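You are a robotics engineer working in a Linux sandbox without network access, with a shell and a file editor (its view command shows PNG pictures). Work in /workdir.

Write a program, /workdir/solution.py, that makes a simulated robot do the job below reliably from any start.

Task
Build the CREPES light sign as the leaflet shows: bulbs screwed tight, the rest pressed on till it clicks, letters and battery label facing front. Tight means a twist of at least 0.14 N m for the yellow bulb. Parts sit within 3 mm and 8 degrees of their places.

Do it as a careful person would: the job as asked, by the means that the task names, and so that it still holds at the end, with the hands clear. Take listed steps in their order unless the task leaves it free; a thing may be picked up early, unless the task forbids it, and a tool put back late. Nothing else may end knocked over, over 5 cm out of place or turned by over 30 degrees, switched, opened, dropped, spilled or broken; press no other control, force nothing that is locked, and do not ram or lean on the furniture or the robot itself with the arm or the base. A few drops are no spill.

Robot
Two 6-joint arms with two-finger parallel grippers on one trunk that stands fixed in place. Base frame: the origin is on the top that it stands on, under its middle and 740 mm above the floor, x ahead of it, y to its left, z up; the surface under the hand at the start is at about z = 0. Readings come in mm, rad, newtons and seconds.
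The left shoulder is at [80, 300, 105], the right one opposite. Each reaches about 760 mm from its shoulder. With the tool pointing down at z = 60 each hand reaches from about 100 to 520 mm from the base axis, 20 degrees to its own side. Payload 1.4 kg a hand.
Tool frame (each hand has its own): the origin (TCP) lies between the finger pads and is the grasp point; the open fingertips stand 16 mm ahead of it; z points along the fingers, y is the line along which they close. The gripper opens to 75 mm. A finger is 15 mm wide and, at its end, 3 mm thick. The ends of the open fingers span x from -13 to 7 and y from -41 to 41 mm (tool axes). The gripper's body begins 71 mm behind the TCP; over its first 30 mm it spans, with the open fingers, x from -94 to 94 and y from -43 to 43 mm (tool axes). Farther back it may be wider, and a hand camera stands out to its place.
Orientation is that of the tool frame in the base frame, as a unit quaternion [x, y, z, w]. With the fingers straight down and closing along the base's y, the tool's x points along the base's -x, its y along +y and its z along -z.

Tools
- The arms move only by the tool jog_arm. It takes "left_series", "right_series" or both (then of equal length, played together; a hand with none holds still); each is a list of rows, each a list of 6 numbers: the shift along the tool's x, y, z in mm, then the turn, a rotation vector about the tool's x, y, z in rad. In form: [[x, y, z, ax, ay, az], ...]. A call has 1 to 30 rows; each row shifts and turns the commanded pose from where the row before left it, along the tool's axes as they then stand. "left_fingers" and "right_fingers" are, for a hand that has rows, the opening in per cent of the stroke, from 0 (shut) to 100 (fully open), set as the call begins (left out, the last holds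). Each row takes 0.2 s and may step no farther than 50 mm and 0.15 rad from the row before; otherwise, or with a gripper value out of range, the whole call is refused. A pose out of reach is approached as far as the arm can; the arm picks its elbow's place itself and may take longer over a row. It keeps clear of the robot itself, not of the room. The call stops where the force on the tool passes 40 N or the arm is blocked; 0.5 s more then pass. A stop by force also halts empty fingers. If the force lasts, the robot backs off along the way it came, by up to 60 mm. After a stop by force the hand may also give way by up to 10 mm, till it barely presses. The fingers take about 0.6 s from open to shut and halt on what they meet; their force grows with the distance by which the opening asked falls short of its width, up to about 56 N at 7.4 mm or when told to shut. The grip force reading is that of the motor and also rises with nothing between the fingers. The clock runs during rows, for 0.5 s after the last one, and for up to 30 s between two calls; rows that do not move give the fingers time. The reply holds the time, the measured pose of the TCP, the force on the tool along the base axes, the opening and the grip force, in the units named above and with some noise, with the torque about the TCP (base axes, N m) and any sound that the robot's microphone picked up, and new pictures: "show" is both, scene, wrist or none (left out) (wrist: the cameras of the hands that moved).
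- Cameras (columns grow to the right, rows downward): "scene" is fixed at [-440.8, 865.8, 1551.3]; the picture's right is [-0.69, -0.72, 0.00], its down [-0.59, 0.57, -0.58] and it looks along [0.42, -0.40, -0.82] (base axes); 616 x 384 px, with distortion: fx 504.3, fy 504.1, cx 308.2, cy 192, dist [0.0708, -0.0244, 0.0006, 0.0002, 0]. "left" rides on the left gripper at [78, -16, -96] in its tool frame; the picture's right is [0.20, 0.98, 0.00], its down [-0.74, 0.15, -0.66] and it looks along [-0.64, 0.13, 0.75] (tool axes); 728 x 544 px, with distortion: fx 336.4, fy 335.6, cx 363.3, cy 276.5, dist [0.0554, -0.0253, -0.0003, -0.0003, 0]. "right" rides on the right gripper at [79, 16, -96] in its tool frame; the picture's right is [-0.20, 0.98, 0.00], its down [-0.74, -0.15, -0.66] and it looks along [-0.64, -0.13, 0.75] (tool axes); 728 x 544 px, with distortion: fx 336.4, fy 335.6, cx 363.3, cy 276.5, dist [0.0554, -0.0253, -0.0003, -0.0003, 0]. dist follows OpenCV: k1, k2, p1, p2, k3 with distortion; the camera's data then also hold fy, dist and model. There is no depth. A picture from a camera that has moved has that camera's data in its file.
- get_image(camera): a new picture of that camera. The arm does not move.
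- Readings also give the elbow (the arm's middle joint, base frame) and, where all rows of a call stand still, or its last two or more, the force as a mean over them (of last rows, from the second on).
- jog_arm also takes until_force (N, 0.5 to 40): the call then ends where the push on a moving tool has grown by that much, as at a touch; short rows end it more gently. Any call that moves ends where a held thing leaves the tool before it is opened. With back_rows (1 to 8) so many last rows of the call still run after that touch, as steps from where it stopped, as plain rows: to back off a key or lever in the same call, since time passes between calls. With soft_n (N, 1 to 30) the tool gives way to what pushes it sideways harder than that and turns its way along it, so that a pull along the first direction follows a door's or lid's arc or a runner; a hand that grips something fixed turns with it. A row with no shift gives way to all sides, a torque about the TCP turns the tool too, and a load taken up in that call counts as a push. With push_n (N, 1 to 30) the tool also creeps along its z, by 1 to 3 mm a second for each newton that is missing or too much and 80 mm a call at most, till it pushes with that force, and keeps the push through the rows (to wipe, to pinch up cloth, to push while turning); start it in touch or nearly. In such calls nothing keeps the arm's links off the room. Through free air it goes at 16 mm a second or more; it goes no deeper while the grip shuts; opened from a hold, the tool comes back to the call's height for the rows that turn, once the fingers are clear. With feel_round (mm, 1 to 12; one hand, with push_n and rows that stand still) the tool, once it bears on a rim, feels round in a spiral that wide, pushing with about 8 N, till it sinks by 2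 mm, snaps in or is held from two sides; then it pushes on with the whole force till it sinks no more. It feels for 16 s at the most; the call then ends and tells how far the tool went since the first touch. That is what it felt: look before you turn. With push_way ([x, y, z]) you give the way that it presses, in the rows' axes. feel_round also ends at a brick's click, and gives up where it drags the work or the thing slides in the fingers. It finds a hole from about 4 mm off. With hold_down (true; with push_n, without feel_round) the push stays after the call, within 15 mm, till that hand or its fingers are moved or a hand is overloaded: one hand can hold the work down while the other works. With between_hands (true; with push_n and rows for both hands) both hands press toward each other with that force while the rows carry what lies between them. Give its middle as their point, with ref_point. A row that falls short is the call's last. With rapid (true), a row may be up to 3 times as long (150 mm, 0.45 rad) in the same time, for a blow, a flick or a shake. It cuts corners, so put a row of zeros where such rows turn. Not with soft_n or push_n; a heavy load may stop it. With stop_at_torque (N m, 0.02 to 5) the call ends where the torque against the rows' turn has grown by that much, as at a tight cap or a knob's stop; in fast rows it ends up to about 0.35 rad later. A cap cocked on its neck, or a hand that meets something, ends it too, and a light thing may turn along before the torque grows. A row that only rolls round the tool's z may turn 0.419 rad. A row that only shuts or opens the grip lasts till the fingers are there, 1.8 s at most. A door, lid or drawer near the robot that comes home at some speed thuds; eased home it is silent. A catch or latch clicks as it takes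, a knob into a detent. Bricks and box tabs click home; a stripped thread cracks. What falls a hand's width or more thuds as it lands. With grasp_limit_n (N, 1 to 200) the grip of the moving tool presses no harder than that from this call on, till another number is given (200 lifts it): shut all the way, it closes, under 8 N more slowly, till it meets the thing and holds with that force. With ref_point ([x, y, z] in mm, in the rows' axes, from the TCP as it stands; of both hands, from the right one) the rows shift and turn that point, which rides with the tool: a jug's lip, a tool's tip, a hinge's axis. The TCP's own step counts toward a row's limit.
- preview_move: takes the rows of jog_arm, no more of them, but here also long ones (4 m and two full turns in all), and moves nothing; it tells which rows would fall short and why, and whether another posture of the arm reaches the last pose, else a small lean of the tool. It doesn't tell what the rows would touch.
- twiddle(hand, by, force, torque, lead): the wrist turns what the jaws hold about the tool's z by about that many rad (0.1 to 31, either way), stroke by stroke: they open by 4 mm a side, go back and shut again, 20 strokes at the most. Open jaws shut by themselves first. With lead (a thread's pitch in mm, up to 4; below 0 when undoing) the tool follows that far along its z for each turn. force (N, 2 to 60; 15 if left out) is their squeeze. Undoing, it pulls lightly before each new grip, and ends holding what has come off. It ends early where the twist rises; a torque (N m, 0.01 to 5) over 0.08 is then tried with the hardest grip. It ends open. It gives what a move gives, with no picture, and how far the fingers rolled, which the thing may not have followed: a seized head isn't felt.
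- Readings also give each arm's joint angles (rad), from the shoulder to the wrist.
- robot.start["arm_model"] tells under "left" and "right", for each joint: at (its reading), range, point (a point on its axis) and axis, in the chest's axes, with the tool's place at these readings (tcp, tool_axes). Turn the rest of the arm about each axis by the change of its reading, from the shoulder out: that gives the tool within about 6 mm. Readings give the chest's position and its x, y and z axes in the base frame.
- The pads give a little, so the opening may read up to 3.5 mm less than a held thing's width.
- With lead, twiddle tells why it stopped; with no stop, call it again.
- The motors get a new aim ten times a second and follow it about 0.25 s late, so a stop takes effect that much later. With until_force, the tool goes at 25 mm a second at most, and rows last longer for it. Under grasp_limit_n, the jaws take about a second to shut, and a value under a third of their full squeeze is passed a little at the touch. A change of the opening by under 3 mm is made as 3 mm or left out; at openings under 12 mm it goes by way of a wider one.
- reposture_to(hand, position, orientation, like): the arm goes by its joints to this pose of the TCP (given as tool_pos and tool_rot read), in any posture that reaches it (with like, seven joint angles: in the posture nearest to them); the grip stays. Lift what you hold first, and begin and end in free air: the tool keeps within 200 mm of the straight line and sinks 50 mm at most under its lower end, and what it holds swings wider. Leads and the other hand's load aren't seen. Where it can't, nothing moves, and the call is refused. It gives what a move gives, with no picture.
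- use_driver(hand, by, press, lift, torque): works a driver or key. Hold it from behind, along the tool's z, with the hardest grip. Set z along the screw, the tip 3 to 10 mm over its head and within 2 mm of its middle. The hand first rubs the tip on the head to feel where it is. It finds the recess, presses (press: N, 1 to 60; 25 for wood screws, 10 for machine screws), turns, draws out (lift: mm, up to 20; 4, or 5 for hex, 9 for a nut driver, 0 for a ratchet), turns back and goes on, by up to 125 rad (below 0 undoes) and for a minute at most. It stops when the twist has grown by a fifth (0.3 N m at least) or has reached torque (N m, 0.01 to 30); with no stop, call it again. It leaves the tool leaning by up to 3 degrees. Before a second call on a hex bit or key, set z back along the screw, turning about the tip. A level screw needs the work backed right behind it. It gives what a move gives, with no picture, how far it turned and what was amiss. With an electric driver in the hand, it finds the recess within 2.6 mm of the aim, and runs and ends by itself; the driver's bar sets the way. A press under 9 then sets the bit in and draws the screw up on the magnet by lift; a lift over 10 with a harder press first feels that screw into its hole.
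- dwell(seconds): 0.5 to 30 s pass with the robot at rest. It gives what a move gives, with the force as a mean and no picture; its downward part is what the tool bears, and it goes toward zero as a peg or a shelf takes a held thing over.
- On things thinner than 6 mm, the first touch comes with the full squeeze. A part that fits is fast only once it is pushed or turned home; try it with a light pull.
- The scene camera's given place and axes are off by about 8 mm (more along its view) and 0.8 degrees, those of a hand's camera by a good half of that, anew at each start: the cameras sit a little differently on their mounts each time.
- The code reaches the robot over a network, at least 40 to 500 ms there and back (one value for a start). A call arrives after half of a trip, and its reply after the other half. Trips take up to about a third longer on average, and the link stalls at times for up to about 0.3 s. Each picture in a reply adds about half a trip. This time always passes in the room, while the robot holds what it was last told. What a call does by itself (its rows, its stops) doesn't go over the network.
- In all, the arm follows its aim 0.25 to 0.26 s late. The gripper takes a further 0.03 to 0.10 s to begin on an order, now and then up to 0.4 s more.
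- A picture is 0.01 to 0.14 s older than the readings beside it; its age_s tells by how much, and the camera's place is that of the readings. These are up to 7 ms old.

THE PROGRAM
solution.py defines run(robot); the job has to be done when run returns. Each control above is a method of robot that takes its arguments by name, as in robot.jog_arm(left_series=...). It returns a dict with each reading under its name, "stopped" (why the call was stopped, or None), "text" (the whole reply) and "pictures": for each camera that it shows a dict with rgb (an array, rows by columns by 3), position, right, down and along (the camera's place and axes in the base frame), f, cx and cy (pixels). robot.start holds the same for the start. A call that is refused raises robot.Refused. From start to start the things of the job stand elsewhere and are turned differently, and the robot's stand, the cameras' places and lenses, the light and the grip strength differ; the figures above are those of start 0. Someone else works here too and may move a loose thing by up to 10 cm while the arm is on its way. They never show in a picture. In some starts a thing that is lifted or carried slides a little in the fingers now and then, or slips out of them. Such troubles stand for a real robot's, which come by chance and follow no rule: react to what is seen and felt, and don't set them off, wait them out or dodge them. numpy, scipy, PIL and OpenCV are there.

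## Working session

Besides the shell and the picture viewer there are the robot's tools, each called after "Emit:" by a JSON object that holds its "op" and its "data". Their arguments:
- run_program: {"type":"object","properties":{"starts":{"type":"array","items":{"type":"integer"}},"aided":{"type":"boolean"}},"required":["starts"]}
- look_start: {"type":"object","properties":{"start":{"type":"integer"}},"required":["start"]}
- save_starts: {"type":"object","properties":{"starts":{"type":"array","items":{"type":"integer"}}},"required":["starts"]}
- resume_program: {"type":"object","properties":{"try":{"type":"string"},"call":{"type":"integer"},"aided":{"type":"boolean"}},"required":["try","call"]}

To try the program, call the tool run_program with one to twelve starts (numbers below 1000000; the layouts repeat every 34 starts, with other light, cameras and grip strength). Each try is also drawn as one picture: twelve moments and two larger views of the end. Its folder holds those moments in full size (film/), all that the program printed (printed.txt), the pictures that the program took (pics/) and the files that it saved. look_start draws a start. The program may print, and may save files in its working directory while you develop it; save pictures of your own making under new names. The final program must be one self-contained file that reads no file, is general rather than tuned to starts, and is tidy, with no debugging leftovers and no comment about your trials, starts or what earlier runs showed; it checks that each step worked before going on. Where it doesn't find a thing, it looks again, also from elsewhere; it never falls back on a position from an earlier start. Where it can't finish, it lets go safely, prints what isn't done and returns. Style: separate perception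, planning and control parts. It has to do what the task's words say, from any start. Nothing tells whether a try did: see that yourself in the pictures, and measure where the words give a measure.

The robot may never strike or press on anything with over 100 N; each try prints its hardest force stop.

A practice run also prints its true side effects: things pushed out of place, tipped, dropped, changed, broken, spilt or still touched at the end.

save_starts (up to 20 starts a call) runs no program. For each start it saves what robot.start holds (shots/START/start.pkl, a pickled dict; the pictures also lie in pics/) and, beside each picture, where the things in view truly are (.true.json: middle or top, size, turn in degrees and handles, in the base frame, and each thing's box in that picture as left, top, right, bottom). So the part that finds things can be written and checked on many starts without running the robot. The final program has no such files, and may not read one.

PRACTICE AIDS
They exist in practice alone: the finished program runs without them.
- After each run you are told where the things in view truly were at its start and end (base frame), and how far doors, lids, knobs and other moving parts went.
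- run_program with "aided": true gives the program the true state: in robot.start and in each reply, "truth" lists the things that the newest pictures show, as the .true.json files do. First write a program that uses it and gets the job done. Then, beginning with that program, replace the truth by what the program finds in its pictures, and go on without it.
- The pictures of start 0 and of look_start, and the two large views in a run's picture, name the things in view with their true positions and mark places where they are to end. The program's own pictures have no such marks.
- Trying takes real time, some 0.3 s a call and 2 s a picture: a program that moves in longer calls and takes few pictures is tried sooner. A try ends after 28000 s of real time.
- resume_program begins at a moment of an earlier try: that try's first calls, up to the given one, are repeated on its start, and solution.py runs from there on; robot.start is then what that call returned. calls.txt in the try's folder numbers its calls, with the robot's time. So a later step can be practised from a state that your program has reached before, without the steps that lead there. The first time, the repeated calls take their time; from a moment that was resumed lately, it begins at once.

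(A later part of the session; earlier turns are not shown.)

View /workdir/pics/a.png

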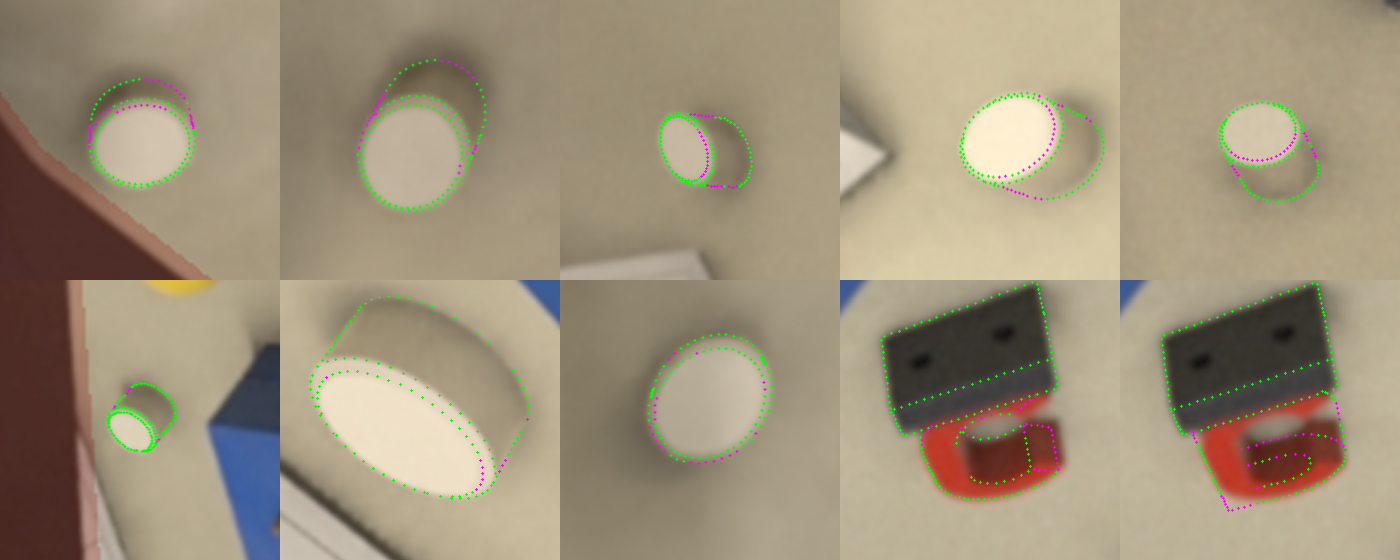

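```bash
cd /workdir; ls; wc -l src/*.py; cat src/00*.py src/10*.py src/20*.py src/30*.py
```

```text
dev
pics
runs
shots
solution.py
src
start0
   12 src/00_head.py
  143 src/10_geometry.py
  192 src/20_solids.py
   87 src/30_parts.py
  228 src/40_vision.py
   74 src/42_search.py
  105 src/45_calibration.py
  156 src/55_grips.py
  108 src/60_space.py
  117 src/65_transfers.py
   46 src/67_views.py
  126 src/70_rig.py
  218 src/75_eyes.py
   40 src/78_room.py
  129 src/80_moves.py
   26 src/85_screwing.py
 1807 total
"""Builds the CREPES light sign: bulbs, dimmer knob, battery pack and letters, in the leaflet's order."""

from dataclasses import dataclass, field
from itertools import product

import cv2
import numpy as np
from scipy import ndimage
from scipy.spatial import ConvexHull
from scipy.spatial.transform import Rotation


# ----------------------------------------------------------------------------------------------
# Geometry and arm kinematics (mm, rad; poses are 4 x 4 matrices and may be stacked)
# ----------------------------------------------------------------------------------------------

HANDS = ("left", "right")
SIDE = {"left": 1.0, "right": -1.0}
OTHER = {"left": "right", "right": "left"}
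UP = np.array([0.0, 0.0, 1.0])

ARM_FOOT = np.array([60.0, 300.0, 105.0])
SHOULDER_OFFSET, UPPER_ARM, FOREARM, FOREARM_BEND, WRIST_LINK = 20.0, 264.0, 252.2, 0.2402, 74.0
WRIST_TO_TCP = np.array([44.0, 0.0, 166.2])
# The joints' ranges, narrowed to keep off the stretched elbow, the wrist's singularity and the trunk.
JOINT_LOW = np.array([-1.9, -0.9, 0.42, -1.536, 0.35, -2.059])
JOINT_HIGH = np.array([1.9, 2.059, 2.8, 1.536, 2.79, 2.059])


def turn(axis, angle):
    """Rotation matrices about a coordinate axis (0, 1 or 2)."""
    angle = np.asarray(angle, float)
    i, j = (axis + 1) % 3, (axis + 2) % 3
    out = np.zeros(angle.shape + (3, 3))
    out[..., axis, axis] = 1.0
    out[..., i, i] = out[..., j, j] = np.cos(angle)
    out[..., j, i] = np.sin(angle)
    out[..., i, j] = -np.sin(angle)
    return out


def pose(rotation=np.eye(3), position=(0.0, 0.0, 0.0)):
    rotation, position = np.asarray(rotation, float), np.asarray(position, float)
    out = np.zeros(np.broadcast_shapes(rotation.shape[:-2], position.shape[:-1]) + (4, 4))
    out[..., :3, :3], out[..., :3, 3], out[..., 3, 3] = rotation, position, 1.0
    return out


def shift(x, y, z):
    return pose(position=(x, y, z))


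def inverse(frame):
    rotation = np.swapaxes(frame[..., :3, :3], -1, -2)
    return pose(rotation, -np.einsum("...ij,...j->...i", rotation, frame[..., :3, 3]))


def carry(frame, points):
    """Points (..., n, 3) or one point, taken through one pose or a stack of poses."""
    points = np.asarray(points, float)
    if points.ndim == 1:
        return frame[..., :3, :3] @ points + frame[..., :3, 3]
    return points @ np.swapaxes(frame[..., :3, :3], -1, -2) + frame[..., None, :3, 3]


def on_table(x, y, yaw):
    x, y = np.broadcast_arrays(x, y)
    return pose(turn(2, yaw), np.stack([x, y, np.zeros(x.shape)], -1))


def heading(frame):
    return np.arctan2(frame[..., 1, 0], frame[..., 0, 0])


def to_step(frame):
    """A pose as six numbers: shift, then rotation vector."""
    turns = Rotation.from_matrix(frame[..., :3, :3].reshape(-1, 3, 3)).as_rotvec()
    return np.concatenate([frame[..., :3, 3], turns.reshape(frame.shape[:-2] + (3,))], -1)


def from_step(step):
    return pose(Rotation.from_rotvec(step[3:]).as_matrix(), step[:3])


def blend(start, end, share):
    """The pose that share of the way along the straight line and the shortest turn."""
    return start @ from_step(share * to_step(inverse(start) @ end))


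def apart(a, b):
    """Distance and angle between two poses."""
    step = to_step(inverse(a) @ b)
    return np.linalg.norm(step[:3]), np.linalg.norm(step[3:])


def unit(vectors):
    vectors = np.asarray(vectors, float)
    return vectors / np.maximum(np.linalg.norm(vectors, axis=-1, keepdims=True), 1e-9)


def wrap(angle):
    return (angle + np.pi) % (2 * np.pi) - np.pi


def swing(source, target):
    """The smallest rotation that takes one direction to another."""
    axis = np.cross(unit(source), unit(target))
    angle = np.arctan2(np.linalg.norm(axis), unit(source) @ unit(target))
    return Rotation.from_rotvec(unit(axis) * angle).as_matrix()


def arm_chain(hand, joints):
    """The tool pose, and a point on each joint's axis and that axis, for stacked joint angles."""
    side = SIDE[hand]
    q = np.moveaxis(np.asarray(joints, float), -1, 0)
    yaw = turn(2, -side * q[0])
    foot = np.broadcast_to(ARM_FOOT * [1, side, 1], yaw.shape[:-1])
    shoulder = foot + SHOULDER_OFFSET * yaw[..., 0]
    elbow = shoulder + UPPER_ARM * (yaw @ turn(1, q[1]))[..., 2]
    knuckle = elbow + FOREARM * (yaw @ turn(1, q[1] + q[2] - FOREARM_BEND))[..., 2]
    pitched = yaw @ turn(1, q[1] + q[2] + q[3])
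    wrist = knuckle + WRIST_LINK * pitched[..., 2]
    tool = pitched @ turn(0, -side * (q[4] - np.pi / 2)) @ turn(2, -side * q[5])
    points = np.stack([foot, shoulder, elbow, knuckle, wrist, wrist], -2)
    axes = np.stack([-side * yaw[..., 2], yaw[..., 1], yaw[..., 1], yaw[..., 1],
                     -side * pitched[..., 0], -side * tool[..., 2]], -2)
    return pose(tool, wrist + tool @ WRIST_TO_TCP), points, axes


def arm_pose(hand, joints):
    return arm_chain(hand, joints)[0]


def arm_joints(hand, tool):
    """Elbow-up joint angles for stacked tool poses; beyond reach the elbow bends the wrong way."""
    side = SIDE[hand]
    rotation = tool[..., :3, :3]
    wrist = tool[..., :3, 3] - rotation @ WRIST_TO_TCP - ARM_FOOT * [1, side, 1]
    yaw = np.arctan2(wrist[..., 1], wrist[..., 0])
    local = turn(2, -yaw) @ rotation
    sway = -np.arcsin(np.clip(local[..., 1, 2], -1, 1))
    pitch = np.arctan2(local[..., 0, 2], local[..., 2, 2])
    roll = np.arctan2(local[..., 1, 0], local[..., 1, 1])
    out = np.hypot(wrist[..., 0], wrist[..., 1]) - SHOULDER_OFFSET - WRIST_LINK * np.sin(pitch)
    high = wrist[..., 2] - WRIST_LINK * np.cos(pitch)
    cosine = (out ** 2 + high ** 2 - UPPER_ARM ** 2 - FOREARM ** 2) / (2 * UPPER_ARM * FOREARM)
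    bend = np.arccos(np.clip(cosine, -1, 1)) - np.clip(cosine - 1, 0, 1)
    lift = np.arctan2(out, high) - np.arctan2(FOREARM * np.sin(bend), UPPER_ARM + FOREARM * np.cos(bend))
    elbow = bend + FOREARM_BEND
    return np.stack([-side * yaw, lift, elbow, wrap(pitch - lift - elbow), np.pi / 2 - side * sway, -side * roll], -1)


def joint_room(joints):
    """How far (rad) stacked joint angles stay from their limits."""
    return np.minimum(joints - JOINT_LOW, JOINT_HIGH - joints).min(-1)
# ----------------------------------------------------------------------------------------------
# Solid models
# ----------------------------------------------------------------------------------------------

NOTHING, BLUE, BLACK, RED, YELLOW, GREEN, PALE, BRASS, STEEL, TABLE = range(10)


class Outline:
    """A plane figure (outer loops counter-clockwise, holes clockwise) that tells what it covers."""

    SCALE = 4.0

    def __init__(self, loops):
        self.loops = [np.asarray(loop, float) for loop in loops]
        corners = np.concatenate(self.loops)
        self.low, self.high = corners.min(0), corners.max(0)
        size = np.ceil((self.high - self.low) * self.SCALE).astype(int) + 1
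        self.mask = np.zeros(size[::-1], np.uint8)
        cv2.fillPoly(self.mask, [np.int32(np.round((loop - self.low) * self.SCALE)) for loop in self.loops], 1)

    def covers(self, a, b):
        col = np.round((a - self.low[0]) * self.SCALE).astype(int)
        row = np.round((b - self.low[1]) * self.SCALE).astype(int)
        rows, cols = self.mask.shape
        within = (col >= 0) & (col < cols) & (row >= 0) & (row < rows)
        return within & (self.mask[row.clip(0, rows - 1), col.clip(0, cols - 1)] > 0)


def spaced(a, b, spacing):
    """Evenly spaced points on the segment from a to b, its ends left out."""
    count = max(1, int(round(np.linalg.norm(np.subtract(b, a)) / spacing)))
    return np.asarray(a) + np.outer((np.arange(count) + 0.5) / count, np.subtract(b, a))


def edge_rows(points, first, second, radius):
    """Rows of an edge table: the middle of the rounding, the two faces' normals and the radius."""
    points = np.atleast_2d(points)
    first, second = (np.broadcast_to(n, points.shape) for n in (first, second))
    agree = np.sum(first * second, 1, keepdims=True)
    middle = points - radius * (first + second) / (1 + agree)
    return np.hstack([middle, first, second, np.full_like(agree, radius)])


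class Prism:
    """An outline drawn out along the z of its frame."""

    def __init__(self, loops, bottom, top, material, bevel=0.0, frame=np.eye(4)):
        self.outline, self.bottom, self.top = Outline(loops), bottom, top
        self.material, self.bevel, self.frame = material, bevel, frame
        self.low, self.high = np.append(self.outline.low, bottom), np.append(self.outline.high, top)

    def holds(self, p):
        return self.outline.covers(p[:, 0], p[:, 1]) & (p[:, 2] >= self.bottom) & (p[:, 2] <= self.top)

    def edges(self, spacing):
        rows = []
        for loop in self.outline.loops:
            ends = np.roll(loop, -1, 0)
            normals = np.c_[unit(ends - loop)[:, ::-1] * [1, -1], np.zeros(len(loop))]
            for a, b, normal, before in zip(loop, ends, normals, np.roll(normals, 1, 0)):
                for z, cap in ((self.bottom, -UP), (self.top, UP)):
                    rows.append(edge_rows(spaced([*a, z], [*b, z], spacing), normal, cap, self.bevel))
                if np.cross(before, normal)[2] > 0:
                    upright = spaced([*a, self.bottom], [*a, self.top], spacing)
                    rows.append(edge_rows(upright, before, normal, self.bevel))
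        return np.vstack(rows)


class Lathe:
    """A counter-clockwise (radius, height) profile turned about the z of its frame."""

    def __init__(self, profile, material, frame=np.eye(4)):
        self.outline, self.material, self.frame = Outline([profile]), material, frame
        reach = self.outline.high[0]
        self.low = np.array([-reach, -reach, self.outline.low[1]])
        self.high = np.array([reach, reach, self.outline.high[1]])

    def holds(self, p):
        return self.outline.covers(np.hypot(p[:, 0], p[:, 1]), p[:, 2])

    def edges(self, spacing):
        profile = self.outline.loops[0]
        ends = np.roll(profile, -1, 0)
        normals = unit(ends - profile)[:, ::-1] * [1, -1]
        count = int(np.clip(2 * np.pi * self.high[0] / spacing, 12, 48))
        angles = 2 * np.pi * np.arange(count) / count

        def around(flat, offset=0.0):
            return turn(2, angles + offset) @ [flat[0], 0.0, flat[1]]

        rows, half = [], np.pi / count
        for a, b, normal, before in zip(profile, ends, normals, np.roll(normals, 1, 0)):
            if a[0] > 0 and before[0] * normal[1] - before[1] * normal[0] > 0:
                rows.append(edge_rows(around(a), around(before), around(normal), 0.0))
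            if normal[0] > 0.1:
                for point in spaced(a, b, spacing):
                    rows.append(edge_rows(around(point), around(normal, -half), around(normal, half), 0.0))
        return np.vstack(rows)


class Hull:
    """The convex hull of some points."""

    def __init__(self, points, material):
        self.hull, self.material, self.frame = ConvexHull(points), material, np.eye(4)
        self.low, self.high = self.hull.min_bound, self.hull.max_bound

    def holds(self, p):
        return np.all(p @ self.hull.equations[:, :3].T + self.hull.equations[:, 3] <= 0, 1)

    def edges(self, spacing):
        rows, normals = [], self.hull.equations[:, :3]
        for face, (corners, neighbours) in enumerate(zip(self.hull.simplices, self.hull.neighbors)):
            for k, other in enumerate(neighbours):
                if other > face and normals[face] @ normals[other] < 0.999:
                    a, b = self.hull.points[np.sort(np.delete(corners, k))]
                    rows.append(edge_rows(spaced(a, b, spacing), normals[face], normals[other], 0.0))
        return np.vstack(rows)


def rectangle(x0, x1, y0, y1):
    return [(x0, y0), (x1, y0), (x1, y1), (x0, y1)]


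def box(x0, x1, y0, y1, z0, z1, material, bevel=0.0):
    return Prism([rectangle(x0, x1, y0, y1)], z0, z1, material, bevel)


def rod(x, y, radius, bottom, top, material, bore=0.0):
    return Lathe(rectangle(bore, radius, bottom, top), material, shift(x, y, 0))


def pin(x, y, radius, bottom, top, material):
    profile = [(0, bottom), (radius, bottom), (radius, top - 1), (radius - 1, top), (0, top)]
    return Lathe(profile, material, shift(x, y, 0))


class Model:
    """A rigid thing: its edges for fitting to pictures and its voxels (1 mm) for sight lines."""

    def __init__(self, solids, spacing=3.0):
        self.solids = solids
        bounds = [carry(s.frame, list(product(*zip(s.low, s.high)))) for s in solids]
        self.low, self.high = np.vstack(bounds).min(0), np.vstack(bounds).max(0)
        self.middle = (self.low + self.high) / 2
        self.corners = np.array(list(product(*zip(self.low, self.high))))
        self.origin = np.floor(self.low) - 1
        self.voxels = np.zeros(np.ceil(self.high - self.origin).astype(int) + 1, np.uint8)
        tables = []
        for index, (solid, bound) in enumerate(zip(solids, bounds)):
            first = np.floor(bound.min(0) - self.origin).astype(int)
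            last = np.ceil(bound.max(0) - self.origin).astype(int)
            for layer in range(first[2], last[2]):
                cells = np.mgrid[first[0]:last[0], first[1]:last[1], layer:layer + 1].reshape(3, -1).T
                filled = solid.holds(carry(inverse(solid.frame), cells + self.origin + 0.5))
                self.voxels[tuple(cells[filled].T)] = solid.material
            rows, rotation = solid.edges(spacing), solid.frame[:3, :3]
            tables.append(np.c_[carry(solid.frame, rows[:, :3]), rows[:, 3:6] @ rotation.T,
                                rows[:, 6:9] @ rotation.T, rows[:, 9], np.full(len(rows), index)])
        table = np.vstack(tables)
        self.points, self.first, self.second = table[:, :3], table[:, 3:6], table[:, 6:9]
        self.radius, self.owner = table[:, 9:10], table[:, 10].astype(int)
        self.material = np.array([solid.material for solid in solids])[self.owner]
        self.sharp = np.sum(self.first * self.second, 1) < 0.75

    def material_at(self, points):
        cells = np.floor(points - self.origin).astype(np.int32)
        cells = np.clip(cells, 0, np.array(self.voxels.shape, np.int32) - 1)
        return self.voxels[cells[..., 0], cells[..., 1], cells[..., 2]]

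    def first_hit(self, starts, directions):
        """The material that each ray meets first."""
        with np.errstate(divide="ignore", invalid="ignore"):
            a, b = (self.low - starts) / directions, (self.high - starts) / directions
        enter = np.maximum(np.nanmax(np.minimum(a, b), 1), 0.0)
        length = np.nanmin(np.maximum(a, b), 1) - enter
        hit = np.zeros(len(starts), np.uint8)
        for begin in np.arange(0.0, 480.0, 30.0):
            open_ = np.flatnonzero((hit == NOTHING) & (length > begin))
            if not len(open_):
                break
            along = enter[open_, None] + begin + np.arange(0.5, 30.0, 1.5)
            met = self.material_at(starts[open_, None] + along[..., None] * directions[open_, None])
            hit[open_] = met[np.arange(len(open_)), (met > 0).argmax(1)]
        return hit

    def skin(self, spacing):
        """Points on the surface, about that far apart."""
        filled = self.voxels > 0
        cells = np.argwhere(filled & ~ndimage.binary_erosion(filled))
        _, keep = np.unique(cells // spacing, axis=0, return_index=True)
        return cells[keep] + self.origin + 0.5
# ----------------------------------------------------------------------------------------------
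# The kit: shapes of its parts (origin under the middle, x to the reader's right, y to the back)
# ----------------------------------------------------------------------------------------------

WORD = "CREPES"
FRONT_ROW, BACK_ROW, LOW_STEP, HIGH_STEP = -40.0, 45.0, 30.5, 62.0
SOCKETS, SHAFT, HOLDER = (-108.0, -36.0, 36.0, 108.0), -175.3, 179.0
LETTER_PLACES = 62.0 * (np.arange(6) - 2.5)
SOCKET_RIM, SHAFT_TOP, HOLDER_RIM, PEG_TOP = 49.4, 46.0, 52.6, 73.0
GLOBE_CENTRE, GLOBE_RADIUS = 46.5, 19.5
BLOCK_FLOOR, BLOCK_TOP = 4.0, 22.0


def arc(x, y, rx, ry, first, last, count):
    angles = np.radians(np.linspace(first, last, count))
    return np.c_[x + rx * np.cos(angles), y + ry * np.sin(angles)]


def pen_stroke(path, width):
    aside = unit(np.gradient(path, axis=0, edge_order=2))[:, ::-1] * [1, -1] * width / 2
    return np.vstack([path + aside, (path - aside)[::-1]])


def glyph(letter):
    """The loops of a letter's red face, as (x, z) seen from the front."""
    stem = [(-23, 87), (-23, 17), (-11, 17), (-11, 44)]
    eye = np.vstack([[(-11, 75)], arc(1.6, 65.5, 9.5, 9.5, 90, -90, 9), [(-11, 56)]])
    return {
        "C": [pen_stroke(np.vstack([arc(0.9, 63, 18, 18, 42.5, 180, 10), arc(0.9, 40, 18, 18, 180, 317.5, 10)]), 12)],
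        "E": [[(-22.4, 17), (22.4, 17), (22.4, 28.7), (-10.8, 28.7), (-10.8, 46.2), (16.2, 46.2), (16.2, 57.8),
               (-10.8, 57.8), (-10.8, 75.4), (22.4, 75.4), (22.4, 87), (-22.4, 87)]],
        "P": [np.vstack([stem, arc(1.6, 65.5, 21.5, 21.5, -90, 90, 13)]), eye],
        "R": [np.vstack([stem, [(-3.8, 44), (9, 17), (22.3, 17)], arc(1.6, 65.5, 21.5, 21.5, -70, 90, 12)]), eye],
        "S": [pen_stroke(np.vstack([arc(0, 66.3, 16.7, 14.7, 32.5, 245.5, 15),
                                    arc(0, 36.9, 16.7, 14.7, 65.5, -147.5, 15)]), 12)],
    }[letter]


def letter_model(letter):
    face = Prism(glyph(letter), -10, 10, RED, frame=pose(turn(0, np.pi / 2)))
    return Model([box(-25, 25, -15, 15, 0, 17, BLACK, 0.6), face], 2.5)


def bulb_model():
    globe = arc(0, GLOBE_CENTRE, GLOBE_RADIUS, GLOBE_RADIUS, -39, 89.9, 13)
    globe[-1, 0] = 0.0
    return Model([Lathe([(0, 0), (6.7, 0), (12.95, 5.8), (12.95, 21.2), (0, 21.2)], STEEL),
                  Lathe(np.vstack([[(0, 21.2), (12.5, 21.2), (13.9, 29)], globe]), YELLOW)], 2.0)


def knob_model():
    return Model([Lathe([(0, 0), (14, 0), (14, 19.5), (12.5, 21), (0, 21)], PALE)], 1.8)


def battery_model():
    return Model([box(-20, 20, -14, 14, 0, 75, PALE, 2.0)], 2.5)


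def base_model():
    ring = [(13.5, LOW_STEP), (18.5, LOW_STEP), (18.5, SOCKET_RIM), (15.1, SOCKET_RIM), (13.5, SOCKET_RIM - 1.5)]
    holder = [rectangle(-24.3, 24.3, -18.4, 18.4), rectangle(-20.4, 20.4, -14.3, 14.3)[::-1]]
    solids = [box(-210, 210, -74.9, 74.9, 0, LOW_STEP, BLUE, 1.5),
              box(-210, 210, 15, 74.9, LOW_STEP - 4, HIGH_STEP, BLUE, 1.5),
              Prism(holder, LOW_STEP, HOLDER_RIM, BLACK, 0.3, shift(HOLDER, FRONT_ROW, 0)),
              rod(SHAFT, FRONT_ROW, 6.8, LOW_STEP, 33.5, STEEL), pin(SHAFT, FRONT_ROW, 2.9, 33.5, SHAFT_TOP, STEEL)]
    solids += [Lathe(ring, BLACK, shift(x, FRONT_ROW, 0)) for x in SOCKETS]
    solids += [rod(x, FRONT_ROW, 4, LOW_STEP - 1, 31, BRASS) for x in SOCKETS]
    solids += [pin(x + dx, BACK_ROW, 2.65, HIGH_STEP, PEG_TOP, BRASS) for x in LETTER_PLACES for dx in (-13, 13)]
    return Model(solids, 4.0)


# Sections of a finger in the tool frame: z, front x, back x, inner face, outer face at front and at back.
FINGER = [(16.2, 6.7, -5.5, 0.0, 2.8, 2.8), (-12.2, 8.3, -26.6, 0.0, 6.6, 2.5), (-54.6, 9.4, -65.8, 3.0, 23.2, 8.0)]
FINGER_ROOT = (-66.0, 10.0, -100.0, 0.0, 23.0, 12.0)
STROKE = 75.0


def finger_rings(sections, side):
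    return np.array([[(front, side * inner, z), (front, side * thick, z), (back, side * thin, z),
                      (back, side * inner, z)] for z, front, back, inner, thick, thin in sections])


def fingers_model(sides, gap):
    rings = [finger_rings(FINGER, side) + [0, side * gap / 2, 0] for side in sides]
    model = Model([Hull(ring[k:k + 2].reshape(-1, 3), BLACK) for ring in rings for k in (0, 1)], 2.0)
    model.sharp[:] = False
    return model
```

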